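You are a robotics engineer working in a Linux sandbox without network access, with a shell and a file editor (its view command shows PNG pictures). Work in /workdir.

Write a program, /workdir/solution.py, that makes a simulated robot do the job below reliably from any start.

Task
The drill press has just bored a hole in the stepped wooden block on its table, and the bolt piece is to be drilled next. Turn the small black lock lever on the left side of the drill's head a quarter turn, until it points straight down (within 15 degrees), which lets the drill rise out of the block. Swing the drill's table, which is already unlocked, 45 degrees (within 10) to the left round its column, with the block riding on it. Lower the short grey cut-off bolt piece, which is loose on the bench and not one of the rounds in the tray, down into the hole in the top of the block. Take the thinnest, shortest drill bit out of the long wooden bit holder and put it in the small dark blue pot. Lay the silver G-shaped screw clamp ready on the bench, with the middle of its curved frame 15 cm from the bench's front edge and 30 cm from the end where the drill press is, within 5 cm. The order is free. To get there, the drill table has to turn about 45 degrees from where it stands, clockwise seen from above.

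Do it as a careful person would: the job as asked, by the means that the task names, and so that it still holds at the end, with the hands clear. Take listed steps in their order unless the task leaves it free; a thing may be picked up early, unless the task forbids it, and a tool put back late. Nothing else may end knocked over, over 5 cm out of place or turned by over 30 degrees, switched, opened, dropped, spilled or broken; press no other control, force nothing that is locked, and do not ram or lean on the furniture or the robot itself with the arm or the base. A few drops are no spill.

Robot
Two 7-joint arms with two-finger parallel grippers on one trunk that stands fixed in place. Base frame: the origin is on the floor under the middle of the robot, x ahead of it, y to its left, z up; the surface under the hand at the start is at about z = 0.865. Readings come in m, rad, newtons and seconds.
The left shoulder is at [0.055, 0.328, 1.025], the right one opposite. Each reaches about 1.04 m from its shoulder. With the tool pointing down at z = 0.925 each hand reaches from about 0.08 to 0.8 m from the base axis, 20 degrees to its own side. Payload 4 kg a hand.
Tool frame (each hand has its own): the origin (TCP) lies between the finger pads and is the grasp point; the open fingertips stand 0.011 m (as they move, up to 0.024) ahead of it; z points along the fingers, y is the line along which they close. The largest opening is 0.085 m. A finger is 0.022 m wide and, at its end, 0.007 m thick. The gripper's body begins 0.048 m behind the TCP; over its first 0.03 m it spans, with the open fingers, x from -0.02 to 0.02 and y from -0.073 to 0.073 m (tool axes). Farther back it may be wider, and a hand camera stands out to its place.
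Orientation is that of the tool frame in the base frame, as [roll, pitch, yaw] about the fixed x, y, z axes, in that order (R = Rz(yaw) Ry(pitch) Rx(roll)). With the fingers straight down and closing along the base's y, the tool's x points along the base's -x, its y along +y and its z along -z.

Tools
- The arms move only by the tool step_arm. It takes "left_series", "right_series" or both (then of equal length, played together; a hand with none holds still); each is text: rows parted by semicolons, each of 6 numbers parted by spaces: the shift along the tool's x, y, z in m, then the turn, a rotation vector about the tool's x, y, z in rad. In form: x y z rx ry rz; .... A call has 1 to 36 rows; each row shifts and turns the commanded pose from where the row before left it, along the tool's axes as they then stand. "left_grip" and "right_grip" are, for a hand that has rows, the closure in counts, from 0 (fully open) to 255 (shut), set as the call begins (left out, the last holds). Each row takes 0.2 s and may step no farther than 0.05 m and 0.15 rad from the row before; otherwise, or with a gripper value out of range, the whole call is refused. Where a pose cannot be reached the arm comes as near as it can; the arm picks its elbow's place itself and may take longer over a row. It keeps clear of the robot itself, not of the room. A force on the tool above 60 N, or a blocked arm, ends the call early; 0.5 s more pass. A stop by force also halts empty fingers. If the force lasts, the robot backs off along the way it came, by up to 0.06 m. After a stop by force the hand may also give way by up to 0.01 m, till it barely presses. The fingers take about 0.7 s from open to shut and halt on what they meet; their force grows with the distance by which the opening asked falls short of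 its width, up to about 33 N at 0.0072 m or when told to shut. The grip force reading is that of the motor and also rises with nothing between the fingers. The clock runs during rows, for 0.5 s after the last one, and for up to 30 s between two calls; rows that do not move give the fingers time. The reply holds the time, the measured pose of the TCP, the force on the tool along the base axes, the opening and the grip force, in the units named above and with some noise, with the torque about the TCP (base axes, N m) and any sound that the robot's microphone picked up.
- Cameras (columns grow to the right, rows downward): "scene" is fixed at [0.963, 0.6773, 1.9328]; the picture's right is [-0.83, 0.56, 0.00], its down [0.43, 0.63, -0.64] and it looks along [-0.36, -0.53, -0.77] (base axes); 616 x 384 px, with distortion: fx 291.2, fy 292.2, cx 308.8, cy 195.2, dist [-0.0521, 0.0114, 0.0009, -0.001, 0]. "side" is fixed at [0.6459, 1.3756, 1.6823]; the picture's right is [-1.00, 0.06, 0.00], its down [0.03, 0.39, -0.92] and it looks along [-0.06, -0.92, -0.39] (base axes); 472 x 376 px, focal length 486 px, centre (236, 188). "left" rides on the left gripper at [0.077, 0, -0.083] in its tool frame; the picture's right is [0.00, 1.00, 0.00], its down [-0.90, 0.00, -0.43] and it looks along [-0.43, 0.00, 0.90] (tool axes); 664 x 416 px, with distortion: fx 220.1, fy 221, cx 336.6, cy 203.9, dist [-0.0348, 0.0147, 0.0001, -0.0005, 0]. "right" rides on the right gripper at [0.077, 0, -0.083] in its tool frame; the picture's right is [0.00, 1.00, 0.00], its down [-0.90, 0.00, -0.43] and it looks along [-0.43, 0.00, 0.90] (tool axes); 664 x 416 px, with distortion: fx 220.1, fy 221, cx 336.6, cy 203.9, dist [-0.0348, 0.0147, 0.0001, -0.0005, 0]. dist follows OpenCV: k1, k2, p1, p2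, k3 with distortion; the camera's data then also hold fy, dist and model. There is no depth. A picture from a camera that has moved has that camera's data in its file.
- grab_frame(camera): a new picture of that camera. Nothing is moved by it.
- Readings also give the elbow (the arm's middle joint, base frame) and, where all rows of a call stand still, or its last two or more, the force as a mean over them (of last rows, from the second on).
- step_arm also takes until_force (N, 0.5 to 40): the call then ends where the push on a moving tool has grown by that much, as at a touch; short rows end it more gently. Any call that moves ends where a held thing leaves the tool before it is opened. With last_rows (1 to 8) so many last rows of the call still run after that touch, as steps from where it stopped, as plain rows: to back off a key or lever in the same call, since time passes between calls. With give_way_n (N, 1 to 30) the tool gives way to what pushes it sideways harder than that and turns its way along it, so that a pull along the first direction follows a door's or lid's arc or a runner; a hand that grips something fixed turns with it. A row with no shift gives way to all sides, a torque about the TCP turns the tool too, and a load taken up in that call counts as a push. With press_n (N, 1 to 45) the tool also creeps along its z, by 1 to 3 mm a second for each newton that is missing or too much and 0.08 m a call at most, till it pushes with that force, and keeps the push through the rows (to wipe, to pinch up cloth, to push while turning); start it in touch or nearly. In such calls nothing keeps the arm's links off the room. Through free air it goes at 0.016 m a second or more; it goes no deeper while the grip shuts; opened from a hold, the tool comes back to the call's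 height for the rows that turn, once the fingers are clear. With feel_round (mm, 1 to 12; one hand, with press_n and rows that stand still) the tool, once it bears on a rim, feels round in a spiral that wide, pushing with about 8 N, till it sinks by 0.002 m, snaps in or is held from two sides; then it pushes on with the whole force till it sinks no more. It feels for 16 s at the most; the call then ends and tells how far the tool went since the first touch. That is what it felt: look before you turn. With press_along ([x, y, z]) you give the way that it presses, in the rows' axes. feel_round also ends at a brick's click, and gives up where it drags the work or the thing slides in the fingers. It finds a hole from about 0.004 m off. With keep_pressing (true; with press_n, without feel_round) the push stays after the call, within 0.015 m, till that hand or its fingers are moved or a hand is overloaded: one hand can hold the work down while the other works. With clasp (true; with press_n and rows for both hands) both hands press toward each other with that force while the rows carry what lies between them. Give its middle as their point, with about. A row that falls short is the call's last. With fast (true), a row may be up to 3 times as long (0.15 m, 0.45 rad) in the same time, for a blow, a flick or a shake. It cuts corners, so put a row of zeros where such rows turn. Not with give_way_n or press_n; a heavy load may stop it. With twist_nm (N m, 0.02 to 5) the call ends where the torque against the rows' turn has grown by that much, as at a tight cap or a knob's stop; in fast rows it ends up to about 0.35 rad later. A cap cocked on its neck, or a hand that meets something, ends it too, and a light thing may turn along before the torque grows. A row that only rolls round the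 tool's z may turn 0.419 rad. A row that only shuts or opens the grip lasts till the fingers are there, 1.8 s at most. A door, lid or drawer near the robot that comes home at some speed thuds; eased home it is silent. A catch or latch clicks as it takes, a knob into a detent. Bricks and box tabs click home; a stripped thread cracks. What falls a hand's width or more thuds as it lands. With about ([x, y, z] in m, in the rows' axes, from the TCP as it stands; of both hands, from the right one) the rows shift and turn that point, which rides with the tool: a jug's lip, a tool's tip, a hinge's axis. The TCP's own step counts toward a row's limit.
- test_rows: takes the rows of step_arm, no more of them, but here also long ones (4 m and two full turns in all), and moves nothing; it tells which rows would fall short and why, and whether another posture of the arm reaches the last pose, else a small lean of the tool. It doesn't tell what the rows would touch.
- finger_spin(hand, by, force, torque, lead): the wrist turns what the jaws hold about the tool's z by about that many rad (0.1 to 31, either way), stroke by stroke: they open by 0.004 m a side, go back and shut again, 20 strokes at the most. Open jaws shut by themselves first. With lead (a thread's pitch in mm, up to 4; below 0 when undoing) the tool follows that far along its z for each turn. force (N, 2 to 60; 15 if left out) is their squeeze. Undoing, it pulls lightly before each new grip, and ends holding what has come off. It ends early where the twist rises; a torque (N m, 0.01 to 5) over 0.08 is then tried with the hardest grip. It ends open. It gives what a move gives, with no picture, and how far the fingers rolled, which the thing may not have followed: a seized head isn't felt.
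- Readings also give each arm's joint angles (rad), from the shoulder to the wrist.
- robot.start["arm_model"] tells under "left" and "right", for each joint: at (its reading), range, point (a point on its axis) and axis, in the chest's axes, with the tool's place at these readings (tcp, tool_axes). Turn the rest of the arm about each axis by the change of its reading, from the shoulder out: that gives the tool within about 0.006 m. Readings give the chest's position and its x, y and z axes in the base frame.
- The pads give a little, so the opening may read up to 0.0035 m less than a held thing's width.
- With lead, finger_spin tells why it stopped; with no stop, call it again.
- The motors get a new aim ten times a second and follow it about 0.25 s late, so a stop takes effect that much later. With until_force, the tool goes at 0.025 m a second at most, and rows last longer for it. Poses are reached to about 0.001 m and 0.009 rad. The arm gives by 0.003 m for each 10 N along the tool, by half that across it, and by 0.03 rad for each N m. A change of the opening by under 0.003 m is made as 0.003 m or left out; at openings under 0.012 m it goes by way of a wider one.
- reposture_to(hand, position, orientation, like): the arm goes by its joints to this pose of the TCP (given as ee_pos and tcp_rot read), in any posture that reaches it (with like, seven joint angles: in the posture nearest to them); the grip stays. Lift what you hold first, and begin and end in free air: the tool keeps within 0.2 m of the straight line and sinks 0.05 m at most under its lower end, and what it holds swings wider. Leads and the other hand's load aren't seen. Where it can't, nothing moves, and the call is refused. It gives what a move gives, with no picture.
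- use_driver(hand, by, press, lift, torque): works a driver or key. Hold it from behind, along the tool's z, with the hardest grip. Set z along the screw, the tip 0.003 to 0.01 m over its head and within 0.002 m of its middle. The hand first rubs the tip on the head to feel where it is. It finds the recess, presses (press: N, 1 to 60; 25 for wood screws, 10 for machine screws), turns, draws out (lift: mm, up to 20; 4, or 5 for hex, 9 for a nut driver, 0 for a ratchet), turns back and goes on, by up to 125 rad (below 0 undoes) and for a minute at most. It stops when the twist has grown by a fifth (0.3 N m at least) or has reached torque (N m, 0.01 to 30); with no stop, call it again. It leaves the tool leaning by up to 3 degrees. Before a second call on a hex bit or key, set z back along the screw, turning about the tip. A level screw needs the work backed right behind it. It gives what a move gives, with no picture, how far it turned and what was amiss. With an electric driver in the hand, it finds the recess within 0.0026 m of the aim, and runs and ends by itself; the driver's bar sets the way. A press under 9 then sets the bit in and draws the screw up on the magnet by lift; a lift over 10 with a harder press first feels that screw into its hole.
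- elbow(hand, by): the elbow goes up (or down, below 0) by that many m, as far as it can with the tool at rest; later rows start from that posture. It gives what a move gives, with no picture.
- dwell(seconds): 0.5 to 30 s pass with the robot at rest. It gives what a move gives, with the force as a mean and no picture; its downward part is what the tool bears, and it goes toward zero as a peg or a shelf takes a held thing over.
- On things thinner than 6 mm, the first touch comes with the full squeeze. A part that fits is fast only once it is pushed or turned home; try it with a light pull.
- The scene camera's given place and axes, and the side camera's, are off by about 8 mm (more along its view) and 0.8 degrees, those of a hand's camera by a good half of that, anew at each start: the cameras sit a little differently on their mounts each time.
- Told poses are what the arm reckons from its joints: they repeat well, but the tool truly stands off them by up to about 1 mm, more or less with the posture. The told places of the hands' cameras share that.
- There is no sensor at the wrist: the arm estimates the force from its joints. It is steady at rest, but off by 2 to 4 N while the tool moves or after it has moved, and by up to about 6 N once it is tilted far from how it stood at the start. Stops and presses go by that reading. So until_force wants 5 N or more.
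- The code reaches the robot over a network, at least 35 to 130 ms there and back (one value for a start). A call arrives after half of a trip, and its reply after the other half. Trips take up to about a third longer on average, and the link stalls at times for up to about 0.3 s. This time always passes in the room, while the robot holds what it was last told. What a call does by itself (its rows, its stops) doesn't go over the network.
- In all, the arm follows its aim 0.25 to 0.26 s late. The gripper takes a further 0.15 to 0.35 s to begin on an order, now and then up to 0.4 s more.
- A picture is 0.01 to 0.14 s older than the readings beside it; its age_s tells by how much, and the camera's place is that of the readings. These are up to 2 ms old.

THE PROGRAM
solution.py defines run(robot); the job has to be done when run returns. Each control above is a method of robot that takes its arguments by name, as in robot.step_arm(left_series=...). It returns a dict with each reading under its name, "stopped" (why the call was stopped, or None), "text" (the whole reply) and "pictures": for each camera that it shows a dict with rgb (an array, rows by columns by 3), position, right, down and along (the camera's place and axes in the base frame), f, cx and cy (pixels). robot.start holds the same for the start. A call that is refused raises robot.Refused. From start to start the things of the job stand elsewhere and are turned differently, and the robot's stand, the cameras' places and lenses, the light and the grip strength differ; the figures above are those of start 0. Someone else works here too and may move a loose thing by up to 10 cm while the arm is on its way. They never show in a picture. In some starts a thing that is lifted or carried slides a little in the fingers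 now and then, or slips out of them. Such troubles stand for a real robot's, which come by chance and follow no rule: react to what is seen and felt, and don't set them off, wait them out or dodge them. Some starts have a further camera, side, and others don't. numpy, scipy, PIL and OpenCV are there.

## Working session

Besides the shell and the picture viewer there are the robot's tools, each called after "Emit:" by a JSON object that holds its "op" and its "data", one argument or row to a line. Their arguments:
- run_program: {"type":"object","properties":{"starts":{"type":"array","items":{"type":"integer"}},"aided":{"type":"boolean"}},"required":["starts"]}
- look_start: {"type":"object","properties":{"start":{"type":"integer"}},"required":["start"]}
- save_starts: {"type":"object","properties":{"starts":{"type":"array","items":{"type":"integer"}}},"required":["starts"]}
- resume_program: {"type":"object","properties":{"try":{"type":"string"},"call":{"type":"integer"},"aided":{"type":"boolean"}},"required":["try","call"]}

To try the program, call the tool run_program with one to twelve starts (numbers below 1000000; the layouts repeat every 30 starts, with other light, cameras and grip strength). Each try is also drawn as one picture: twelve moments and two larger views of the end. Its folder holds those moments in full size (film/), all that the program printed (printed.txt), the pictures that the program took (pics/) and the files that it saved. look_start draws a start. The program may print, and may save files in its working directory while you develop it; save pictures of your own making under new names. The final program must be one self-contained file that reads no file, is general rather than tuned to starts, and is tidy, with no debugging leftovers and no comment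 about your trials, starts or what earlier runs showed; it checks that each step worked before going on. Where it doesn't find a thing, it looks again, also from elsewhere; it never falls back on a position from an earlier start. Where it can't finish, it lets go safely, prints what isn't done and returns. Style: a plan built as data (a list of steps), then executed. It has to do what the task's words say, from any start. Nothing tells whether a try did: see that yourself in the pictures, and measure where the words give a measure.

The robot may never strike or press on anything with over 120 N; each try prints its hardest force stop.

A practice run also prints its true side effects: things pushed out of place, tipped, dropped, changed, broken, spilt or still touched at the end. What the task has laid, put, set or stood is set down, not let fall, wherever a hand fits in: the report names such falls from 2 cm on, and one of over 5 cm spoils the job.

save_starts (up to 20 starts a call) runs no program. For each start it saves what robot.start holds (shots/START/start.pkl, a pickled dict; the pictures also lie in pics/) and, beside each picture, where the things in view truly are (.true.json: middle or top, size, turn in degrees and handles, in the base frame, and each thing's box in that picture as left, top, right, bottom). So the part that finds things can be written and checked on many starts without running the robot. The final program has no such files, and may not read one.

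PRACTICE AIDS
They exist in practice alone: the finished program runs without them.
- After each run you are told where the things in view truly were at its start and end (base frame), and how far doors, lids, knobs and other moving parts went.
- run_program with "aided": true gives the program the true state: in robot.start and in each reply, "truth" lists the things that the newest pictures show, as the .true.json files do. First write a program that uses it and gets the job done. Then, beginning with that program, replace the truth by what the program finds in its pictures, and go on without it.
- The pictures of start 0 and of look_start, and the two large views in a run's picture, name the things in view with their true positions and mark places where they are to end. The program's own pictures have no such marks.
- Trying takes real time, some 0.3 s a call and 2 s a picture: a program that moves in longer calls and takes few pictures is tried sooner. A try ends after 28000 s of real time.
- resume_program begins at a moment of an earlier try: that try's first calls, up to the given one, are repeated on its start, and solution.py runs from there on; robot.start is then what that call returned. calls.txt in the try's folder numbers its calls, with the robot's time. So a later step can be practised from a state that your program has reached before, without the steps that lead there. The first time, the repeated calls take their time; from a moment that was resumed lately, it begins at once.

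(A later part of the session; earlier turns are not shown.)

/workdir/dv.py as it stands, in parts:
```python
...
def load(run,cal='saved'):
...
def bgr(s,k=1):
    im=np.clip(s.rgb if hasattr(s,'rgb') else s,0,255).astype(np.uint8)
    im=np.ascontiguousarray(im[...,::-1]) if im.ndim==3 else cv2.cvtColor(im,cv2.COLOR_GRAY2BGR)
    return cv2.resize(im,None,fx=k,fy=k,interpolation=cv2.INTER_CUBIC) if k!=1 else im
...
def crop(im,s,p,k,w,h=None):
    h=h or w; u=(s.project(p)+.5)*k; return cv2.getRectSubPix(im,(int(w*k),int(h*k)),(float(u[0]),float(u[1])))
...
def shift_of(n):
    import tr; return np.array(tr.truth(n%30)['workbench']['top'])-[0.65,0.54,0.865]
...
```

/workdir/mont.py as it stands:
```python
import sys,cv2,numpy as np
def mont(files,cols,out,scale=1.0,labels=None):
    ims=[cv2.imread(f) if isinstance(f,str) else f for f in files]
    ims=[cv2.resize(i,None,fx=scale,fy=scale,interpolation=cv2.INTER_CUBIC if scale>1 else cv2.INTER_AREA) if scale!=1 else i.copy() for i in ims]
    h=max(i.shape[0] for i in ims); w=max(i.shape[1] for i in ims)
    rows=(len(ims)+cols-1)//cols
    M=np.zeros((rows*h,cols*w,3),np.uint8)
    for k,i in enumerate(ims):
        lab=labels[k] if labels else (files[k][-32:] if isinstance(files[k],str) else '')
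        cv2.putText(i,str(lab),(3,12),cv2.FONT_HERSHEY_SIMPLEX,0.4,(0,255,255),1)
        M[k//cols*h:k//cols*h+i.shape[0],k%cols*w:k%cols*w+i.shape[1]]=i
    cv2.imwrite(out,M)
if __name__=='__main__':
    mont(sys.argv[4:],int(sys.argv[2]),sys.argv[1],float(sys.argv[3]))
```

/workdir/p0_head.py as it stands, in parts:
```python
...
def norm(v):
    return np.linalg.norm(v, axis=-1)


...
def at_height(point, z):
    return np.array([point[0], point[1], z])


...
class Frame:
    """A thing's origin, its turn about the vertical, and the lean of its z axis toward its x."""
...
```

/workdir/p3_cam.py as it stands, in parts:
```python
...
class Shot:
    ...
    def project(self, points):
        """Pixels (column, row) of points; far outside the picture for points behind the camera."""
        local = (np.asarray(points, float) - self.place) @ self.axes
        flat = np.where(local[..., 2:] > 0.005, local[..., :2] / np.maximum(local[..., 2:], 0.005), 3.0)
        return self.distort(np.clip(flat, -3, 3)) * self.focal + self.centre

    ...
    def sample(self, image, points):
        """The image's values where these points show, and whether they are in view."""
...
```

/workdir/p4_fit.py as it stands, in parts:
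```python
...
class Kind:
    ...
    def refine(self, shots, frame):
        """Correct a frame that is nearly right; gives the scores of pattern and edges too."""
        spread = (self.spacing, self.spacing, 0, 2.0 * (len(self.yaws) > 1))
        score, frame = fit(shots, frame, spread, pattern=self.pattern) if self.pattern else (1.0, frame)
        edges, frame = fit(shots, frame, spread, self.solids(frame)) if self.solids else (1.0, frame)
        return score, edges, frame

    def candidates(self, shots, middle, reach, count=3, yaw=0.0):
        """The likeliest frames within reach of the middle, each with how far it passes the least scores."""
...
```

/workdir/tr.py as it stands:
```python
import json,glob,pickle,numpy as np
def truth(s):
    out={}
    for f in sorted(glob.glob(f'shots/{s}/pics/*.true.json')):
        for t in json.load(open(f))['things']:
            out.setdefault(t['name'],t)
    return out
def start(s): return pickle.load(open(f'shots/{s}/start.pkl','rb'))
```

Emit:
{"op": "run_program", "data": {
  "starts": [3,7,23,26],
  "aided": true
}}

```text
start 3: the program ran to its end; ended at 622 s after 434 calls; force stops 0; side effects: none; picture: runs/017_start3/film.png
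truly, at the start (base frame, m): quill lock lever middle [0.61, -0.303, 1.272], turned to 90.0 degrees (shut 0.0, open 90.0); drill table middle [0.676, -0.347, 0.978], turned to 0.0 degrees (shut 0.0, open 60.0); cut-off bolt piece middle [0.431, -0.237, 0.878], turned -132.0 degrees; holding block bore top [0.652, -0.361, 1.009], turned -90.0 degrees; 3 mm drill bit middle [0.91, 0.386, 0.903], turned 30.0 degrees; dip pot middle [1.015, 0.078, 0.89], turned 41.0 degrees; rusty screw clamp middle [0.552, 0.095, 0.877], turned -90.0 degrees; workbench top [0.65, 0.49, 0.865], turned -90.0 degrees; start button middle [0.589, -0.347, 1.289], slid to -0.0 (shut 0.0, open 0.004); chuck sleeve middle [0.652, -0.361, 1.155], turned to 0.0 degrees (shut -290.0, open 700.0); 9.5 mm drill bit middle [0.652, -0.361, 1.089], turned -90.0 degrees; chuck collar middle [0.652, -0.361, 1.179], turned to -0.0 degrees (shut 0.0, open 360.0); speed dial middle [0.582, -0.367, 1.319], turned to -0.0 degrees (shut 0.0, open 220.0); vice screw middle [0.57, 0.319, 0.908], turned to -0.0 degrees (shut -4200.0, open 3540.0); split holding block middle [0.652, -0.355, 1.01], turned -90.0 degrees; quill middle [0.652, -0.361, 1.256], slid to -0.0 (shut -0.036, open 0.014)
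truly, at the end (base frame, m): quill lock lever middle [0.635, -0.301, 1.247], turned to -0.0 degrees (shut 0.0, open 90.0); drill table middle [0.709, -0.273, 0.978], turned to 45.4 degrees (shut 0.0, open 60.0); cut-off bolt piece middle [0.431, -0.237, 0.878], turned -132.0 degrees; holding block bore top [0.682, -0.266, 1.009], turned -135.0 degrees; 3 mm drill bit middle [0.846, 0.382, 0.866], turned 68.0 degrees; dip pot middle [1.015, 0.078, 0.89], turned 41.0 degrees; rusty screw clamp middle [0.341, -0.137, 0.877], turned -90.0 degrees; speed dial middle [0.582, -0.367, 1.319], turned to -0.0 degrees (shut 0.0, open 220.0); start button middle [0.589, -0.347, 1.289], slid to -0.0 (shut 0.0, open 0.004); feed handle middle [0.692, -0.443, 1.298], turned to -121.3 degrees (shut -122.0, open 48.0); chuck sleeve middle [0.652, -0.361, 1.191], turned to 0.0 degrees (shut -290.0, open 700.0); chuck collar middle [0.652, -0.361, 1.215], turned to -0.0 degrees (shut 0.0, open 360.0); 9.5 mm drill bit middle [0.652, -0.361, 1.125], turned -90.0 degrees; quill middle [0.652, -0.361, 1.292], slid to -0.036 (shut -0.036, open 0.014); vice jaw middle [0.57, 0.41, 0.897], slid to -0.0 (shut -0.035, open 0.03); drill vice middle [0.57, 0.397, 0.893], turned -90.0 degrees
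truly, parts that move: quill lock lever turns from 0 (shut) to 90 (open) degrees: 90 at the start, -0 to 90 on the way, -0 at the end; drill table turns from 0 (shut) to 60 (open) degrees: 0 at the start, 0 to 45.4 on the way, 45.4 at the end; start button slides from 0 (shut) to 4 (open) mm: -0 at the start, -0 to -0 on the way, -0 at the end; chuck sleeve turns from -290 (shut) to 700 (open) degrees: 0 at the start, 0 to 0 on the way, 0 at the end; chuck collar turns from 0 (shut) to 360 (open) degrees: -0 at the start, -0 to -0 on the way, -0 at the end; speed dial turns from 0 (shut) to 220 (open) degrees: -0 at the start, -0 to -0 on the way, -0 at the end; vice screw turns from -4200 (shut) to 3540 (open) degrees: -0 at the start, -0 to -0 on the way, -0 at the end; quill slides from -36 (shut) to 14 (open) mm: -0 at the start, -36 to -0 on the way, -36 at the end
have the bolt within reach: neither arm finds a clear way to the bolt
have the bolt within reach: neither arm finds a clear way to the bolt
have the bolt within reach: neither arm finds a clear way to the bolt
have the bolt within reach: neither arm finds a clear way to the bolt
have the bolt within reach: neither arm finds a clear way to the bolt
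have the bolt within reach: neither arm finds a clear way to the bolt
have the bolt within reach: neither arm finds a clear way to the bolt
have the bolt within reach: neither arm finds a clear way to the bolt
have the bolt within reach: neither arm finds a clear way to the bolt
have the bolt within reach: neither arm finds a clear way to the bolt
have the bolt within reach: neither arm finds a clear way to the bolt
have the bolt within reach: neither arm finds a clear way to the bolt
lower the bolt into the hole: neither arm finds a clear way to the bolt
lower the bolt into the hole: neither arm finds a clear way to the bolt
lower the bolt into the hole: neither arm finds a clear way to the bolt
lower the bolt into the hole: neither arm finds a clear way to the bolt
lower the bolt into the hole: neither arm finds a clear way to the bolt
lower the bolt into the hole: neither arm finds a clear way to the bolt
lower the bolt into the hole: neither arm finds a clear way to the bolt
put the bit in the pot: the left arm was stopped: stopped in row 7 (left hand): the held thing left the tool; the commanded pose is now the measured one
put the bit in the pot: the bit did not come between the fingers
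put the bit in the pot: the bit did not come between the fingers
put the bit in the pot: the bit did not come between the fingers
put the bit in the pot: the bit did not come between the fingers
put the bit in the pot: the bit did not come between the fingers
Not done: have the bolt within reach; lower the bolt into the hole; put the bit in the pot.

start 7: the program ran to its end; ended at 442 s after 268 calls; force stops 0; side effects: none; picture: runs/017_start7/film.png
truly, at the start (base frame, m): quill lock lever middle [0.61, -0.303, 1.272], turned to 90.0 degrees (shut 0.0, open 90.0); drill table middle [0.676, -0.347, 0.978], turned to 0.0 degrees (shut 0.0, open 60.0); cut-off bolt piece middle [0.455, 0.069, 0.878], turned 97.0 degrees; holding block bore top [0.652, -0.361, 1.009], turned -90.0 degrees; 3 mm drill bit middle [0.91, 0.386, 0.903], turned 30.0 degrees; dip pot middle [0.998, 0.081, 0.89], turned -57.0 degrees; rusty screw clamp middle [0.552, 0.095, 0.877], turned -90.0 degrees; workbench top [0.65, 0.49, 0.865], turned -90.0 degrees; start button middle [0.589, -0.347, 1.289], slid to -0.0 (shut 0.0, open 0.004); stop button middle [0.592, -0.385, 1.289], slid to -0.0 (shut 0.0, open 0.004); chuck sleeve middle [0.652, -0.361, 1.155], turned to 0.0 degrees (shut -290.0, open 700.0); 9.5 mm drill bit middle [0.652, -0.361, 1.089], turned -90.0 degrees; chuck collar middle [0.652, -0.361, 1.179], turned to -0.0 degrees (shut 0.0, open 360.0); speed dial middle [0.582, -0.367, 1.319], turned to -0.0 degrees (shut 0.0, open 220.0); vice screw middle [0.57, 0.319, 0.908], turned to -0.0 degrees (shut -4200.0, open 3540.0); split holding block middle [0.652, -0.355, 1.01], turned -90.0 degrees
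truly, at the end (base frame, m): quill lock lever middle [0.635, -0.301, 1.247], turned to -0.0 degrees (shut 0.0, open 90.0); drill table middle [0.709, -0.273, 0.978], turned to 45.3 degrees (shut 0.0, open 60.0); cut-off bolt piece middle [0.683, -0.262, 1.023], turned 43.0 degrees; holding block bore top [0.683, -0.262, 1.009], turned -134.0 degrees; dip pot middle [0.998, 0.081, 0.89], turned -57.0 degrees; rusty screw clamp middle [0.342, -0.137, 0.877], turned -90.0 degrees; workbench top [0.65, 0.49, 0.865], turned -90.0 degrees; pine offcut middle [0.55, 0.64, 0.875], turned -78.0 degrees; stop button middle [0.592, -0.385, 1.289], slid to -0.0 (shut 0.0, open 0.004); speed dial middle [0.582, -0.367, 1.319], turned to -0.0 degrees (shut 0.0, open 220.0); start button middle [0.589, -0.347, 1.289], slid to -0.0 (shut 0.0, open 0.004); feed handle middle [0.692, -0.443, 1.298], turned to -121.3 degrees (shut -122.0, open 48.0); chuck sleeve middle [0.652, -0.361, 1.191], turned to 0.0 degrees (shut -290.0, open 700.0); chuck collar middle [0.652, -0.361, 1.215], turned to -0.0 degrees (shut 0.0, open 360.0); 9.5 mm drill bit middle [0.652, -0.361, 1.125], turned -90.0 degrees; pine packer middle [0.64, 0.63, 0.881], turned -98.0 degrees
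truly, parts that move: quill lock lever turns from 0 (shut) to 90 (open) degrees: 90 at the start, -0 to 90 on the way, -0 at the end; drill table turns from 0 (shut) to 60 (open) degrees: 0 at the start, 0 to 45.3 on the way, 45.3 at the end; start button slides from 0 (shut) to 4 (open) mm: -0 at the start, -0 to -0 on the way, -0 at the end; stop button slides from 0 (shut) to 4 (open) mm: -0 at the start, -0 to -0 on the way, -0 at the end; chuck sleeve turns from -290 (shut) to 700 (open) degrees: 0 at the start, 0 to 0 on the way, 0 at the end; chuck collar turns from 0 (shut) to 360 (open) degrees: -0 at the start, -0 to -0 on the way, -0 at the end; speed dial turns from 0 (shut) to 220 (open) degrees: -0 at the start, -0 to -0 on the way, -0 at the end; vice screw turns from -4200 (shut) to 3540 (open) degrees: -0 at the start, -0 to -0 on the way, -0 at the end
The job is done.

start 23: the program ran to its end; ended at 842 s after 506 calls; force stops 0; side effects: none; picture: runs/017_start23/film.png
truly, at the start (base frame, m): quill lock lever middle [0.61, -0.403, 1.272], turned to 90.0 degrees (shut 0.0, open 90.0); drill table middle [0.676, -0.447, 0.978], turned to 0.0 degrees (shut 0.0, open 60.0); cut-off bolt piece middle [0.278, -0.232, 0.878], turned -16.0 degrees; holding block bore top [0.652, -0.461, 1.009], turned -90.0 degrees; dip pot middle [1.002, 0.077, 0.89], turned 130.0 degrees; rusty screw clamp middle [0.536, -0.003, 0.877], turned -92.0 degrees; workbench top [0.65, 0.39, 0.865], turned -90.0 degrees; vice jaw middle [0.57, 0.31, 0.897], slid to -0.0 (shut -0.035, open 0.03); chuck sleeve middle [0.652, -0.461, 1.155], turned to 0.0 degrees (shut -290.0, open 700.0); 9.5 mm drill bit middle [0.652, -0.461, 1.089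], turned -90.0 degrees; chuck collar middle [0.652, -0.461, 1.179], turned to -0.0 degrees (shut 0.0, open 360.0); vice screw middle [0.57, 0.219, 0.908], turned to -0.0 degrees (shut -4200.0, open 3540.0); drill vice middle [0.57, 0.297, 0.893], turned -90.0 degrees; split holding block middle [0.652, -0.455, 1.01], turned -90.0 degrees; quill middle [0.652, -0.461, 1.256], slid to -0.0 (shut -0.036, open 0.014); clamp screw middle [0.496, -0.108, 0.878], turned to 0.0 degrees (shut -6120.0, open 10440.0)
truly, at the end (base frame, m): quill lock lever middle [0.635, -0.401, 1.247], turned to -0.0 degrees (shut 0.0, open 90.0); drill table middle [0.708, -0.374, 0.978], turned to 44.8 degrees (shut 0.0, open 60.0); holding block bore top [0.681, -0.367, 1.009], turned -135.0 degrees; 3 mm drill bit middle [1.011, 0.084, 0.897], turned 100.0 degrees; dip pot middle [1.002, 0.077, 0.89], turned 130.0 degrees; rusty screw clamp middle [0.343, -0.227, 0.877], turned -91.0 degrees; workbench top [0.65, 0.39, 0.865], turned -90.0 degrees; pine offcut middle [0.55, 0.54, 0.875], turned -78.0 degrees; hammer middle [0.59, 0.76, 0.881], turned 0.0 degrees; hand brush middle [0.63, 0.92, 0.904], turned 0.0 degrees; pine packer middle [0.64, 0.53, 0.881], turned -98.0 degrees; feed handle middle [0.692, -0.543, 1.298], turned to -121.3 degrees (shut -122.0, open 48.0); chuck sleeve middle [0.652, -0.461, 1.191], turned to 0.0 degrees (shut -290.0, open 700.0); chuck collar middle [0.652, -0.461, 1.215], turned to -0.0 degrees (shut 0.0, open 360.0); 9.5 mm drill bit middle [0.652, -0.461, 1.125], turned -90.0 degrees; quill middle [0.652, -0.461, 1.292], slid to -0.036 (shut -0.036, open 0.014)
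truly, parts that move: quill lock lever turns from 0 (shut) to 90 (open) degrees: 90 at the start, -0 to 90 on the way, -0 at the end; drill table turns from 0 (shut) to 60 (open) degrees: 0 at the start, 0 to 44.8 on the way, 44.8 at the end; vice jaw slides from -35 (shut) to 30 (open) mm: -0 at the start, -0 to -0 on the way, -0 at the end; chuck sleeve turns from -290 (shut) to 700 (open) degrees: 0 at the start, 0 to 0 on the way, 0 at the end; chuck collar turns from 0 (shut) to 360 (open) degrees: -0 at the start, -0 to -0 on the way, -0 at the end; vice screw turns from -4200 (shut) to 3540 (open) degrees: -0 at the start, -0 to -0 on the way, -0 at the end; quill slides from -36 (shut) to 14 (open) mm: -0 at the start, -36 to -0 on the way, -36 at the end; clamp screw turns from -6120 (shut) to 10440 (open) degrees: 0 at the start, 0 to 0 on the way, -0 at the end
lower the bolt into the hole: the bolt slipped out of the fingers
have the bolt within reach: neither arm finds a clear way to the bolt
have the bolt within reach: neither arm finds a clear way to the bolt
have the bolt within reach: neither arm finds a clear way to the bolt
have the bolt within reach: neither arm finds a clear way to the bolt
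have the bolt within reach: neither arm finds a clear way to the bolt
have the bolt within reach: neither arm finds a clear way to the bolt
have the bolt within reach: neither arm finds a clear way to the bolt
have the bolt within reach: neither arm finds a clear way to the bolt
have the bolt within reach: neither arm finds a clear way to the bolt
have the bolt within reach: neither arm finds a clear way to the bolt
have the bolt within reach: neither arm finds a clear way to the bolt
lower the bolt into the hole: neither arm finds a clear way to the bolt
lower the bolt into the hole: neither arm finds a clear way to the bolt
lower the bolt into the hole: neither arm finds a clear way to the bolt
lower the bolt into the hole: neither arm finds a clear way to the bolt
lower the bolt into the hole: neither arm finds a clear way to the bolt
lower the bolt into the hole: neither arm finds a clear way to the bolt
Not done: have the bolt within reach; lower the bolt into the hole.

start 26: the program ran to its end; ended at 420 s after 248 calls; force stops 0; side effects: none; picture: runs/017_start26/film.png
truly, at the start (base frame, m): quill lock lever middle [0.61, -0.403, 1.272], turned to 90.0 degrees (shut 0.0, open 90.0); drill table middle [0.676, -0.447, 0.978], turned to 0.0 degrees (shut 0.0, open 60.0); cut-off bolt piece middle [0.381, -0.223, 0.878], turned 121.0 degrees; holding block bore top [0.652, -0.461, 1.009], turned -90.0 degrees; dip pot middle [1.01, 0.069, 0.89], turned 98.0 degrees; rusty screw clamp middle [0.552, -0.005, 0.877], turned -90.0 degrees; workbench top [0.65, 0.39, 0.865], turned -90.0 degrees; start button middle [0.589, -0.447, 1.289], slid to -0.0 (shut 0.0, open 0.004); vice jaw middle [0.57, 0.31, 0.897], slid to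 -0.0 (shut -0.035, open 0.03); chuck sleeve middle [0.652, -0.461, 1.155], turned to 0.0 degrees (shut -290.0, open 700.0); 9.5 mm drill bit middle [0.652, -0.461, 1.089], turned -90.0 degrees; stop button middle [0.592, -0.485, 1.289], slid to -0.0 (shut 0.0, open 0.004); chuck collar middle [0.652, -0.461, 1.179], turned to -0.0 degrees (shut 0.0, open 360.0); speed dial middle [0.582, -0.467, 1.319], turned to -0.0 degrees (shut 0.0, open 220.0); vice screw middle [0.57, 0.219, 0.908], turned to -0.0 degrees (shut -4200.0, open 3540.0); drill vice middle [0.57, 0.297, 0.893], turned -90.0 degrees
truly, at the end (base frame, m): quill lock lever middle [0.635, -0.401, 1.247], turned to -0.0 degrees (shut 0.0, open 90.0); drill table middle [0.71, -0.372, 0.978], turned to 45.8 degrees (shut 0.0, open 60.0); holding block bore top [0.684, -0.365, 1.009], turned -138.0 degrees; 3 mm drill bit middle [1.021, 0.064, 0.897], turned -15.0 degrees; dip pot middle [1.01, 0.069, 0.89], turned 98.0 degrees; rusty screw clamp middle [0.342, -0.237, 0.877], turned -89.0 degrees; workbench top [0.65, 0.39, 0.865], turned -90.0 degrees; stop button middle [0.592, -0.485, 1.289], slid to -0.0 (shut 0.0, open 0.004); speed dial middle [0.582, -0.467, 1.319], turned to -0.0 degrees (shut 0.0, open 220.0); start button middle [0.589, -0.447, 1.289], slid to -0.0 (shut 0.0, open 0.004); chuck sleeve middle [0.652, -0.461, 1.191], turned to 0.0 degrees (shut -290.0, open 700.0); chuck collar middle [0.652, -0.461, 1.215], turned to -0.0 degrees (shut 0.0, open 360.0); 9.5 mm drill bit middle [0.652, -0.461, 1.125], turned -90.0 degrees; quill middle [0.652, -0.461, 1.292], slid to -0.036 (shut -0.036, open 0.014); feed handle middle [0.692, -0.543, 1.298], turned to -121.3 degrees (shut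 -122.0, open 48.0); pine offcut middle [0.55, 0.54, 0.875], turned -78.0 degrees
truly, parts that move: quill lock lever turns from 0 (shut) to 90 (open) degrees: 90 at the start, -0 to 90 on the way, -0 at the end; drill table turns from 0 (shut) to 60 (open) degrees: 0 at the start, 0 to 45.8 on the way, 45.8 at the end; start button slides from 0 (shut) to 4 (open) mm: -0 at the start, -0 to -0 on the way, -0 at the end; vice jaw slides from -35 (shut) to 30 (open) mm: -0 at the start, -0 to -0 on the way, -0 at the end; chuck sleeve turns from -290 (shut) to 700 (open) degrees: 0 at the start, 0 to 0 on the way, 0 at the end; stop button slides from 0 (shut) to 4 (open) mm: -0 at the start, -0 to -0 on the way, -0 at the end; chuck collar turns from 0 (shut) to 360 (open) degrees: -0 at the start, -0 to -0 on the way, -0 at the end; speed dial turns from 0 (shut) to 220 (open) degrees: -0 at the start, -0 to -0 on the way, -0 at the end
The job is done.
```

```bash
cd /workdir && grep -n "=====\|HELD\|MOVED\|TROUBLE\|best_hold\|sightings bolt\|note bolt\|note clamp\|note pot\|is_over" runs/017_start3/log.txt | cut -c1-200 | head -24; echo ...; sed -n '/put the bit/,$p' runs/017_start3/log.txt | grep -v "fit \|look " | cut -c1-220 | sed -n '18,60p'
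```

```text
1:[0 0s] ===== find the bench
4:[4 2s] ===== find the things
54:[41 62s]   note clamp [0.5521 0.0961 0.865 ] -0.4 0 err [0.1 1.1] true [0.552 0.095 0.877] yaw -90.0 tilt 0 cpu0.0
56:[41 62s]   note pot [1.0127 0.0786 0.865 ] 0.0 0 err [-2.3  0.6] true [1.015 0.078 0.89 ] yaw 41.0 tilt 0 cpu0.0
57:[41 62s]   sightings bolt n=9 -0.11@[0.994 0.348] -0.13@[0.977 0.691] -0.13@[0.844 0.695] cpu1.8
58:[41 62s]   note bolt [0.9941 0.3481 0.865 ] 0.0 0 err [563.1 585.1] true [ 0.431 -0.237  0.878] yaw -132.0 tilt 0 cpu0.0
59:[41 62s] ===== turn the lock lever down
103:[71 135s] ===== have the bolt within reach
112:[79 148s]   sightings bolt n=2 0.17@[1.013 0.39 ] 0.13@[1.043 0.329] 0.02@[0.832 0.435] cpu0.4
113:[79 148s]   note bolt [1.0127 0.3901 0.865 ] 0.0 0 err [581.7 627.1] true [ 0.431 -0.237  0.878] yaw -132.0 tilt 0 cpu0.0
116:[79 148s]   best_hold bolt None cpu0.1
119:[79 148s]   best_hold bolt None cpu0.1
120:[79 148s]   best_hold bolt None cpu0.1
121:[79 148s] TROUBLE neither arm finds a clear way to the bolt
122:[79 148s] ===== have the bolt within reach
131:[87 160s]   sightings bolt n=2 0.18@[1.046 0.328] 0.16@[1.013 0.391] 0.11@[0.901 0.531] cpu0.4
132:[87 160s]   note bolt [1.046  0.3279 0.865 ] 0.0 0 err [615.  564.9] true [ 0.431 -0.237  0.878] yaw -132.0 tilt 0 cpu0.0
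135:[87 160s]   best_hold bolt None cpu0.0
138:[87 160s]   best_hold bolt None cpu0.0
139:[87 160s]   best_hold bolt None cpu0.0
140:[87 160s] TROUBLE neither arm finds a clear way to the bolt
141:[87 160s] ===== have the bolt within reach
150:[95 170s]   sightings bolt n=2 0.18@[1.045 0.328] 0.12@[1.03  0.414] 0.11@[1.01  0.389] cpu0.4
151:[95 170s]   note bolt [1.0452 0.3283 0.865 ] 0.0 0 err [614.2 565.3] true [ 0.431 -0.237  0.878] yaw -132.0 tilt 0 cpu0.0
...
[261 356s]   note bit [0.9111 0.3866 0.873 ] -0.2 0 err [1.1 0.6] true [0.91  0.386 0.903] yaw 30.0 tilt 180 cpu0.0
[261 356s]   best_hold bit ('left', 42) cpu2.0
[262 361s] step l [0.7883 0.3148 0.9912] F [ 2.7 -1.5  2.7] w 0.0252 f0 {'left_grip': 180}  
[263 363s] step l [0.8616 0.4241 0.989 ] F [ 1.4 -2.5  1.5] w 0.0252 f0   
[264 364s] step l [0.861  0.4232 0.9893] F [ 0.2 -2.1  0.3] w 0.0252 f0   
[264 364s]   reach l 30 ways az -36 p 42 cost 0.0 q [-0.2  1.   0.6  0.8  1.8 -1.2 -1.7] cpu0.2
[266 365s]   recheck ok cpu0.1
[266 365s]   note bit [0.91   0.3868 0.873 ] -0.2 0 err [-0.   0.8] true [0.91  0.386 0.903] yaw 30.0 tilt 180 cpu0.0
[267 369s] step l [0.9016 0.3924 0.9407] F [ 1.9 -1.4  1.1] w 0.0252 f0 {'until_force': 9}  
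[269 370s]   recheck ok cpu0.1
[269 370s]   note bit [0.91   0.3862 0.873 ] -0.2 0 err [0.  0.2] true [0.91  0.386 0.903] yaw 30.0 tilt 180 cpu0.0
[270 372s] step l [0.9016 0.3926 0.9415] F [ 1.7 -1.5  1. ] w 0.0027 f36 {'left_grip': 255}  
[271 374s]   HELD bit [-21.   0.  34.] vs foot [ 0. -0. 30.] tilt 179 yaw 30.0 w 0.0027 T 
[271 374s] step l [0.9012 0.3924 0.9865] F [ 4.2 -1.1  0.2] w 0.0027 f36   
[272 374s]   HELD bit [-21.   0.  34.] vs foot [ 0. -0. 30.] tilt 179 yaw 30.0 w 0.0027 T 
[273 376s]   HELD bit [-22.   0.  33.] vs foot [-0. -0. 30.] tilt 179 yaw 30.0 w 0.0027 T 
[273 376s] step l [0.8817 0.3911 1.0672] F [ 2.7 -1.3  2.7] w 0.0027 f36   
[274 376s]   HELD bit [-21.   0.  33.] vs foot [-0. -0. 31.] tilt 179 yaw 30.0 w 0.0027 T 
[275 379s]   HELD bit [-21.   0.  33.] vs foot [-8. -5. 29.] tilt 163 yaw 42.0 w 0.0027 T 
[275 379s] step l [0.9286 0.1798 1.0848] F [ 3.4 -1.5  2.5] w 0.0027 f36  stopped in row 7 (left hand): the held thing left the tool; the commanded pose is now the measured one {'stopped in row 7 (left hand)': 'the held 
[276 379s]   HELD bit [-22.  -0.  34.] vs foot [-8. -4. 28.] tilt 163 yaw 42.0 w 0.0027 T 
[276 379s] TROUBLE the left arm was stopped: stopped in row 7 (left hand): the held thing left the tool; the commanded pose is now the measured one
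[277 382s]   HELD bit [-22.  -0.  34.] vs foot [ 0.  0. 29.] tilt 179 yaw 26.0 w 0.0027 T 
[277 382s] step l [0.881  0.3907 1.0671] F [ 2.8 -1.8  2.7] w 0.0027 f36   
[278 382s]   HELD bit [-22.  -0.  34.] vs foot [ 0.  0. 29.] tilt 179 yaw 26.0 w 0.0027 T 
[279 383s]   HELD bit [-22.  -0.  35.] vs foot [ 1. -0. 29.] tilt 180 yaw 26.0 w 0.0027 T 
[279 383s] step l [0.9022 0.3932 0.987 ] F [ 2.7 -2.6  0.5] w 0.0027 f36   
[280 383s]   HELD bit [-22.  -0.  35.] vs foot [ 1. -0. 29.] tilt 180 yaw 26.0 w 0.0027 T 
[280 383s]   reach l 30 ways az -36 p 42 cost 0.0 q [-0.1  1.1  0.6  0.6  1.8 -1.2 -1.9] cpu1.0
[281 386s]   HELD bit [-22.   0.  35.] vs foot [ 0. -1. 29.] tilt 179 yaw 26.0 w 0.0027 T 
[281 386s] step l [0.9017 0.3935 0.9686] F [ 0.9 -2.5  2.7] w 0.0027 f36 {'until_force': 9} stopped in row 9 (left hand): the force on the tool changed by as much as was asked; the commanded pose now lies on the row's li
[282 386s]   HELD bit [-22.   0.  35.] vs foot [ 0. -1. 29.] tilt 179 yaw 26.0 w 0.0027 T 
[282 386s]   note bit [0.91   0.3862 0.873 ] -0.2 0 err [-1.  -0.8] true [0.911 0.387 0.929] yaw 26.0 tilt 179 cpu0.0
[283 387s]   MOVED bit [0.911 0.387 0.929] -> [0.85  0.386 0.869] tilt 87 yaw -110.0
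[283 387s] step l [0.9016 0.3937 0.9682] F [ 2.7 -3.3  1.1] w 0.0168 f0 {'left_grip': 204}  
[284 388s]   MOVED bit [0.85  0.386 0.869] -> [0.846 0.382 0.866] tilt 90 yaw 68.0
[284 388s] step l [0.901  0.3936 1.0129] F [ 4.1 -1.1 -0.4] w 0.0168 f0   
[284 388s] ===== put the bit in the pot
[285 391s] step l [0.7774 0.214  0.991 ] F [ 2.9 -2.8  4.8] w 0.0168 f0   
[286 392s] step l [0.7805 0.2082 0.9914] F [ 3.5 -3.8  2.7] w 0.0168 f0   
[286 392s]   reach l 112 ways az 17 p 28 cost 0.0 q [ 1.   0.9  1.   1.6  0.7  0.  -1.5] cpu0.1
[287 393s] step l [0.7805 0.2082 0.9912] F [ 3.5 -4.1  2.7] w 0.0853 f0 {'left_grip': 0}  
[290 397s] step l [0.788  0.3142 0.9912] F [ 4.5 -4.   2. ] w 0.0853 f0   
```

```bash
cd /workdir && sed -n '/lower the bolt/,$p' runs/017_start23/log.txt | grep -v "fit " | cut -c1-220 | sed -n '1,62p'
```

```text
[97 184s] ===== lower the bolt into the hole
[97 184s]   best_hold bolt ('right', 50) cpu1.3
[98 189s] step r [ 0.6511 -0.3141  1.0818] F [-0.5 -2.   1.3] w 0.0319 f0 {'right_grip': 160}  
[99 192s] step r [ 0.4112 -0.3215  1.162 ] F [ 0.6 -2.6 -0.4] w 0.0319 f0   
[100 194s] step r [ 0.2613 -0.1839  0.9587] F [-0.5 -2.5  0.7] w 0.0319 f0   
[101 195s] step r [ 0.2633 -0.1826  0.9588] F [-1.  -3.4  0.5] w 0.0319 f0   
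[101 195s]   reach r 30 ways az -72 p 50 cost 0.0 q [ 1.3  0.3  0.2  2.  -2.7 -1.3  0.6] cpu0.7
[103 196s] look insert_bolt/pick/is_still_there
[103 196s]   likeness 0.99 cpu0.0
[103 196s]   recheck ok cpu0.0
[103 196s]   note bolt [ 0.2784 -0.2323  0.865 ] 0.0 0 err [ 0.4 -0.3] true [ 0.278 -0.232  0.878] yaw -16.0 tilt 0 cpu0.0
[104 201s] step r [ 0.2755 -0.2267  0.9047] F [-0.3 -2.4  0.6] w 0.0319 f0 {'until_force': 9}  
[106 202s] look insert_bolt/pick/is_still_there
[106 202s]   likeness 1.00 cpu0.0
[106 202s]   recheck ok cpu0.0
[106 202s]   note bolt [ 0.2776 -0.2316  0.865 ] 0.0 0 err [-0.4  0.4] true [ 0.278 -0.232  0.878] yaw -16.0 tilt 0 cpu0.0
[107 204s] step r [ 0.2753 -0.2264  0.9049] F [-1.  -2.6  0.9] w 0.0091 f29 {'right_grip': 255}  
[108 206s]   HELD bolt [-13.  -0.  24.] vs foot [ 0. -0. 13.] tilt 0 yaw -16.0 w 0.0091 T 
[108 206s] step r [ 0.2751 -0.2264  0.9498] F [-1.2 -2.9 -1.9] w 0.0091 f28   
[109 206s]   HELD bolt [-13.  -0.  24.] vs foot [ 0. -0. 13.] tilt 0 yaw -16.0 w 0.0091 T 
[110 209s]   HELD bolt [-121.   17.  127.] vs foot [ -23.    7. -135.] tilt 90 yaw 75.0 w 0.0000 T 
[110 209s] step r [ 0.5234 -0.2947  1.0451] F [-0.8 -2.1  0.6] w 0.0000 f23  stopped in row 9 (right hand): the held thing left the tool; the commanded pose is now the measured one {'heard': 'thud', 'stopped in row 9 (ri
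[111 209s] TROUBLE the bolt slipped out of the fingers
[111 209s]   note bolt [ 0.5258 -0.3001  0.865 ] 0.0 0  cpu0.0
[112 210s] step r [ 0.5236 -0.2946  1.0452] F [-1.  -2.2 -0.2] w 0.0228 f0 {'right_grip': 185}  
[113 211s] step r [ 0.523  -0.2945  1.0903] F [-0.1 -3.1 -0.8] w 0.0228 f0   
[113 211s] ===== have the bolt within reach
[114 214s] step r [ 0.4039 -0.3038  1.0904] F [ 0.1 -4.3  0. ] w 0.0228 f0   
[115 217s] step r [ 0.3721 -0.3729  1.0965] F [1.7 1.7 0.3] w 0.0228 f0   
[116 218s] step r [ 0.4323 -0.3451  1.0225] F [ 0.6 -0.8  0.7] w 0.0228 f0   
[116 218s]   reach r 112 ways az 26 p 48 cost 0.0 q [ 1.6 -1.   0.9  2.3 -2.  -0.9  2.5] cpu0.7
[117 220s] step r [ 0.4319 -0.3452  1.0226] F [ 0.2 -0.1  0.9] w 0.0851 f0 {'right_grip': 0}  
[119 221s] look free_bolt/seek/views_of
[120 224s] step r [ 0.4271 -0.2669  1.0224] F [ 0.3 -2.3  1. ] w 0.0851 f0   
[121 224s] step r [ 0.428  -0.2678  1.0225] F [ 0.1 -1.7  0.4] w 0.0851 f0   
[121 224s]   reach r 112 ways az -18 p 48 cost 0.0 q [ 1.2 -0.1  0.5  2.3 -2.1 -0.8  1.4] cpu0.1
[123 225s] look free_bolt/seek/views_of
[123 225s]   sightings bolt n=2 0.04@[ 0.492 -0.156] -0.05@[ 0.467 -0.427] -0.09@[ 0.459 -0.16 ] cpu0.3
[123 225s]   note bolt [ 0.4922 -0.1562  0.865 ] 0.0 0 err [-10.8 136.8] true [ 0.503 -0.293  0.87 ] yaw 75.0 tilt 90 cpu0.0
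[123 225s]   note block [ 0.6813 -0.3649  1.033 ] -45.9 0 err [-0.7  1.1] true [ 0.682 -0.366  1.009] yaw -135.0 tilt None cpu0.0
[123 225s]   note table [ 0.7816 -0.4502  0.865 ] -45.2 0 err [ 0.6 -0.2] now 44.8 cpu0.0
[123 225s]   best_hold bolt None cpu1.4
[123 225s]   note block [ 0.6813 -0.3649  1.033 ] -45.9 0 err [-0.7  1.1] true [ 0.682 -0.366  1.009] yaw -135.0 tilt None cpu0.0
[123 225s]   note table [ 0.7816 -0.4502  0.865 ] -45.2 0 err [ 0.6 -0.2] now 44.8 cpu0.0
[123 225s]   best_hold bolt None cpu1.3
[124 233s] step r [ 0.4279 -0.2679  1.0225] F [ 0.  -1.4  0.1] w 0.0000 f23 {'right_grip': 255}  
[125 236s] step r [ 0.6943 -0.177   1.0296] F [-1.6 -3.3  0.8] w 0.0000 f23   
[126 237s] step r [ 0.6943 -0.1743  1.0307] F [-1.4 -4.   0.3] w 0.0000 f23   
[126 237s]   reach r 16 ways az -42 p 35 cost 0.4 q [ 0.8  0.9  0.6  0.9 -2.6 -1.4  1.5] cpu0.7
[127 241s] step r [ 0.721  -0.2263  0.9887] F [-0.5 -2.8  0.6] w 0.0000 f24 {'until_force': 12}  
[128 249s]   MOVED block [ 0.682 -0.366  1.009] -> [ 0.651 -0.443  1.009] tilt None yaw -98.0
[128 249s] step r [ 0.5875 -0.322   0.991 ] F [ 0.7 -0.9  2.6] w 0.0000 f24 {'until_force': 40}  
[129 251s]   MOVED block [ 0.651 -0.443  1.009] -> [ 0.651 -0.46   1.009] tilt None yaw -90.0
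[129 251s] step r [ 0.5736 -0.3469  0.9913] F [ 0.4 -0.6  2.2] w 0.0000 f24 {'until_force': 40}  
[129 251s]   note block [ 0.6503 -0.4608  1.033 ] -0.9 0 err [-0.7 -0.8] true [ 0.651 -0.46   1.009] yaw -90.0 tilt None cpu0.0
[129 251s]   note table [ 0.7816 -0.4502  0.865 ] -0.2 0 err [ 0.6 -0.2] now 0.2 cpu0.0
[130 251s] step r [ 0.5739 -0.3352  0.9906] F [-0.5 -3.3  1.3] w 0.0000 f23   
[131 252s] step r [ 0.5311 -0.2963  1.0312] F [ 1.1 -2.7  0.7] w 0.0000 f24   
[132 254s] step r [ 0.5361 -0.4198  1.1085] F [ 0.4 -1.7  0.1] w 0.0000 f23   
[133 255s] step r [ 0.5366 -0.4179  1.1085] F [-0.3 -1.1  0.4] w 0.0000 f24   
[133 255s]   reach r 112 ways az -20 p 30 cost 0.0 q [ 1.2 -0.2  1.   2.3 -1.4 -0.6  1.3] cpu0.1
[134 257s] step r [ 0.5363 -0.4179  1.1083] F [-0.7 -1.9  0. ] w 0.0847 f0 {'right_grip': 0}  
```

```bash
cd /workdir && cat > t17.py <<'E'
from dv import *
S=load('017_start3')
p=np.array([0.431,-0.237,0.878]); ims=[];labs=[]
for s in S[:9]:
    if s.sample(s.light,p[None])[1][0] or True:
        u=s.project(p)
        if 0<u[0]<664 and 0<u[1]<416:
            ims.append(crop(bgr(s,4),s,p,4,60)); labs.append(s.tag[:12]+s.hand+str(s.sample(s.light,p[None])[1][0]))
            ims.append(crop(bgr(s.steel*255,4),s,p,4,60)); labs.append('steel')
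for pp in ([1.013,0.39,0.878],[1.046,0.328,0.878]):
  s=[s for s in S if 'free_bolt' in s.tag][0]
  ims.append(crop(bgr(s,2),s,np.array(pp),2,120)); labs.append('false')
mont(ims,6,'v/a.png',1,labs)
print(BOLT.candidates(S[:9],at_height(p,0.865),0.03,2), BOLT.refine(S[:9],Frame(at_height(p,0.865))))
print([s.mount.wood for s in S[:2]])
E
python t17.py
```

```text
[(0.055346031373932125, Frame(origin=array([ 0.4311, -0.2352,  0.865 ]), yaw=np.float64(0.0), lean=0.0)), (-0.43967119364418406, Frame(origin=array([ 0.4662, -0.2606,  0.865 ]), yaw=np.float64(0.0), lean=0.0))] (0.7862151156424939, 0.5046881042174113, Frame(origin=array([ 0.4312, -0.2351,  0.865 ]), yaw=np.float64(0.0), lean=0.0))
[array([0.2619, 0.5698], dtype=float32), array([0.2195, 0.5163], dtype=float32)]
```

View /workdir/v/a.png

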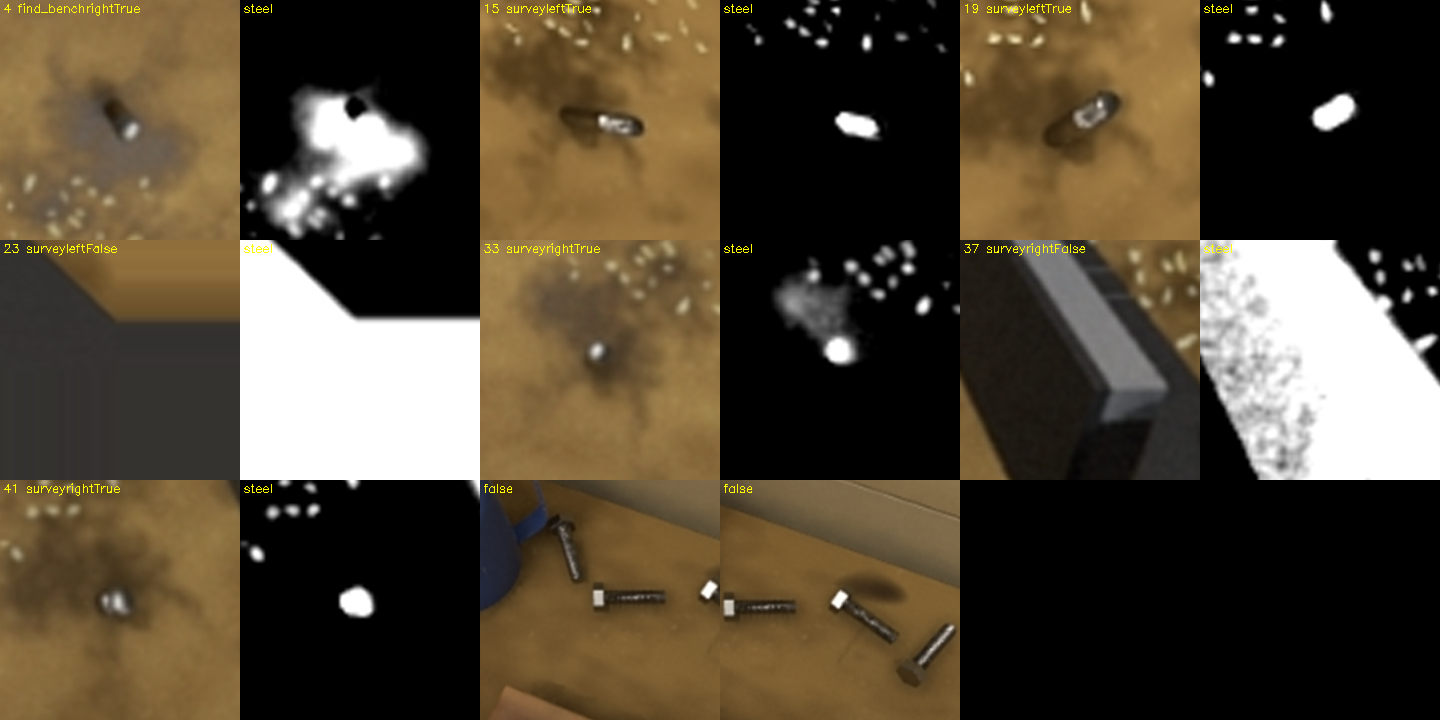

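```bash
cd /workdir && ls runs | tr '\n' ' '; grep -H "MOVED" runs/017*/log.txt | grep -v block | cut -c1-150; cat > t17.py <<'E'
from dv import *
import tr
B=[ (np.array(tr.truth(n)['cut-off bolt piece']['centre'])-shift_of(n)-[0.2,-0.38,0])[:2].round(2).tolist() for n in range(30) if 'cut-off bolt piece' in tr.truth(n)]
print(B)
ims=[];labs=[]
for run,p,first in (('017_start3',[0.846,0.382,0.866],285),('017_start23',[0.503,-0.293,0.87],112)):
    p=np.array(p); k=0
    for s in load(run):
        if int(s.tag.split()[0])>first and s.sample(s.light,p[None])[1][0] and k<6:
            ims.append(crop(bgr(s,2),s,p,2,120)); labs.append(s.tag[:20]+' %.2f'%norm(s.place-p)); k+=1
mont(ims,6,'v/a.png',1,labs)
E
python t17.py
```

```text
003_start0 004_start0 005_start0 006_start0 007_start0 008_start0 009_start0 009_start10 009_start17 010_start0 011_start0 012_start0 013_start0 014_start0 015_start1 015_start2 015_start3 015_start4 015_start5 015_start6 016_start0 016_start18 016_start26 016_start7 017_start23 017_start26 017_start3 017_start7 runs/017_start23/log.txt:[452 766s]   MOVED bit [0.993 0.097 0.935] -> [1.011 0.084 0.897] tilt 154 yaw 100.0
runs/017_start26/log.txt:[123 241s]   MOVED bolt [ 0.684 -0.366  1.033] -> [ 0.685 -0.365  1.023] tilt 0 yaw 107.0
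runs/017_start26/log.txt:[188 327s]   MOVED bit [0.989 0.073 0.947] -> [1.021 0.064 0.897] tilt 153 yaw -15.0
runs/017_start3/log.txt:[283 387s]   MOVED bit [0.911 0.387 0.929] -> [0.85  0.386 0.869] tilt 87 yaw -110.0
runs/017_start3/log.txt:[284 388s]   MOVED bit [0.85  0.386 0.869] -> [0.846 0.382 0.866] tilt 90 yaw 68.0
runs/017_start7/log.txt:[128 251s]   MOVED bolt [ 0.683 -0.262  1.039] -> [ 0.683 -0.262  1.023] tilt 0 yaw 43.0
runs/017_start7/log.txt:[215 363s]   MOVED bit [1.004 0.068 0.909] -> [1.    0.084 0.891] tilt 135 yaw 123.0
[[0.46, 0.2], [0.14, 0.19], [0.08, 0.24], [0.23, 0.19], [0.3, 0.42], [0.26, 0.36], [0.25, 0.45], [0.26, 0.5], [0.09, 0.19], [0.08, 0.29], [0.2, 0.3], [0.34, 0.32], [0.27, 0.27], [0.15, 0.23], [0.15, 0.34], [0.22, 0.43], [0.13, 0.25], [0.24, 0.23], [0.38, 0.25], [0.48, 0.21], [0.43, 0.39], [0.15, 0.32], [0.38, 0.2], [0.08, 0.3], [0.09, 0.32], [0.37, 0.44], [0.18, 0.31], [0.38, 0.41], [0.27, 0.19], [0.08, 0.21]]
```

View /workdir/v/a.png

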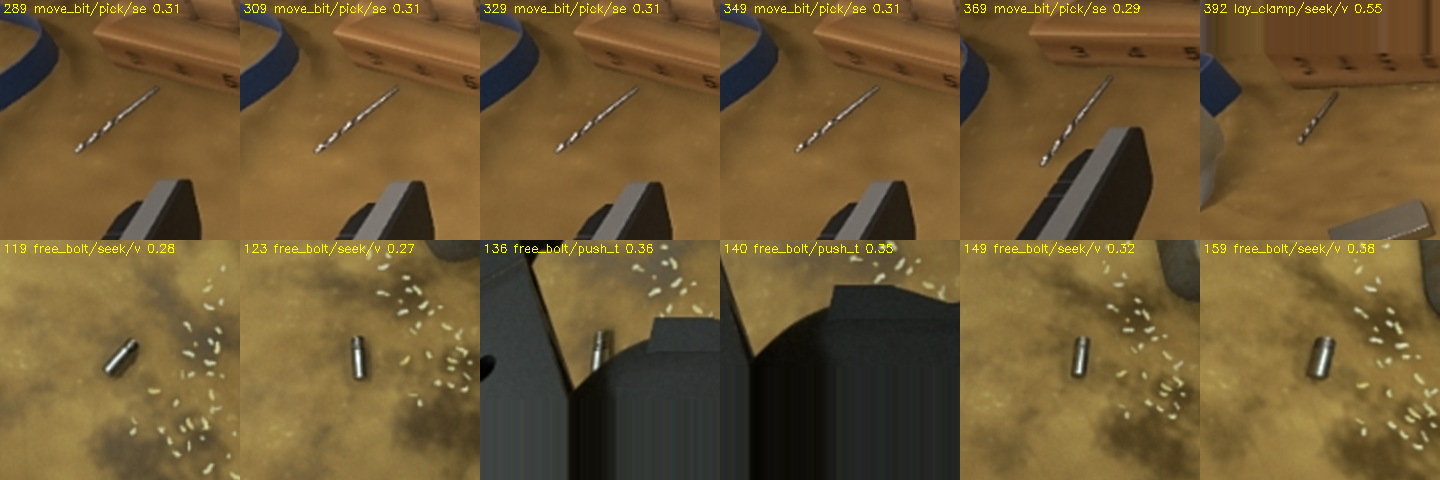

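```bash
cd /workdir && sed -n '/put the bit/,/lay the clamp/p' runs/017_start26/log.txt | grep -A12 "5 ways" | cut -c1-170; grep -h is_over runs/017*/log.txt; cat > t18.py <<'E'
from dv import *
def odd(s):
    usual=np.log(cv2.medianBlur(s.rgb.astype(np.uint8),31).astype(np.float32)+6); d=np.log(s.rgb+6)-usual
    l=d.mean(2); t=d[...,2]-d[...,0]
    return np.clip((np.abs(l)/0.7+np.maximum(t,0)/0.5-0.25)/0.75,0,1)
if __name__=='__main__':
  ims=[];labs=[]
  for run,p,idx in (('017_start3',[0.846,0.382,0.866],[289,369]),('017_start23',[0.503,-0.293,0.87],[119,159]),('017_start3',[0.431,-0.237,0.878],[4,15,19,33]),('017_start3',[1.03,0.36,0.878],[75]),('017_start23',[0.278,-0.232,0.878],[103,106,33])):
    p=np.array(p)
    for s in load(run):
        if int(s.tag.split()[0]) in idx:
            ims+=[crop(bgr(x,2),s,p,2,110) for x in (s,s.steel*255,odd(s)*255)]; labs+=[s.tag[:20],'steel','odd']
  mont(ims,6,'v/a.png',1,labs)
E
python t18.py
```

```text
[179 319s]   reach l 5 ways az -47 p 37 cost 26.1 q [ 0.3  1.2  0.7  0.4  1.9 -0.9 -1.9] cpu3.9
[180 320s]   HELD bit [-21.  -0.  34.] vs foot [-8. -4. 29.] tilt 162 yaw 29.0 w 0.0029 T 
[181 320s]   HELD bit [-21.  -0.  34.] vs foot [-8. -4. 29.] tilt 162 yaw 29.0 w 0.0029 T 
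[181 320s] look move_bit
[182 322s]   HELD bit [-21.   0.  34.] vs foot [-8. -4. 29.] tilt 162 yaw 29.0 w 0.0029 T 
[182 322s] step l [0.9714 0.0766 0.9884] F [1.4 1.  2.2] w 0.0029 f39   
[183 322s]   HELD bit [-21.   0.  34.] vs foot [-8. -4. 29.] tilt 162 yaw 29.0 w 0.0029 T 
[184 323s]   HELD bit [-21.   0.  34.] vs foot [-8. -4. 28.] tilt 162 yaw 29.0 w 0.0029 T 
[184 323s] step l [0.9719 0.0759 0.9829] F [0.8 1.3 4.8] w 0.0029 f39 {'until_force': 6}  
[185 323s]   HELD bit [-21.   0.  34.] vs foot [-8. -4. 28.] tilt 162 yaw 29.0 w 0.0029 T 
[186 325s]   HELD bit [-21.   0.  34.] vs foot [-8. -4. 28.] tilt 162 yaw 29.0 w 0.0029 T 
[187 325s]   HELD bit [-21.   0.  34.] vs foot [-8. -4. 28.] tilt 162 yaw 29.0 w 0.0029 T 
[187 325s] look move_bit
[451 765s]   is_over_pot True cpu0.0
[187 325s]   is_over_pot True cpu0.0
[188 340s]   is_over_pot False cpu0.0
[214 362s]   is_over_pot False cpu0.0
```

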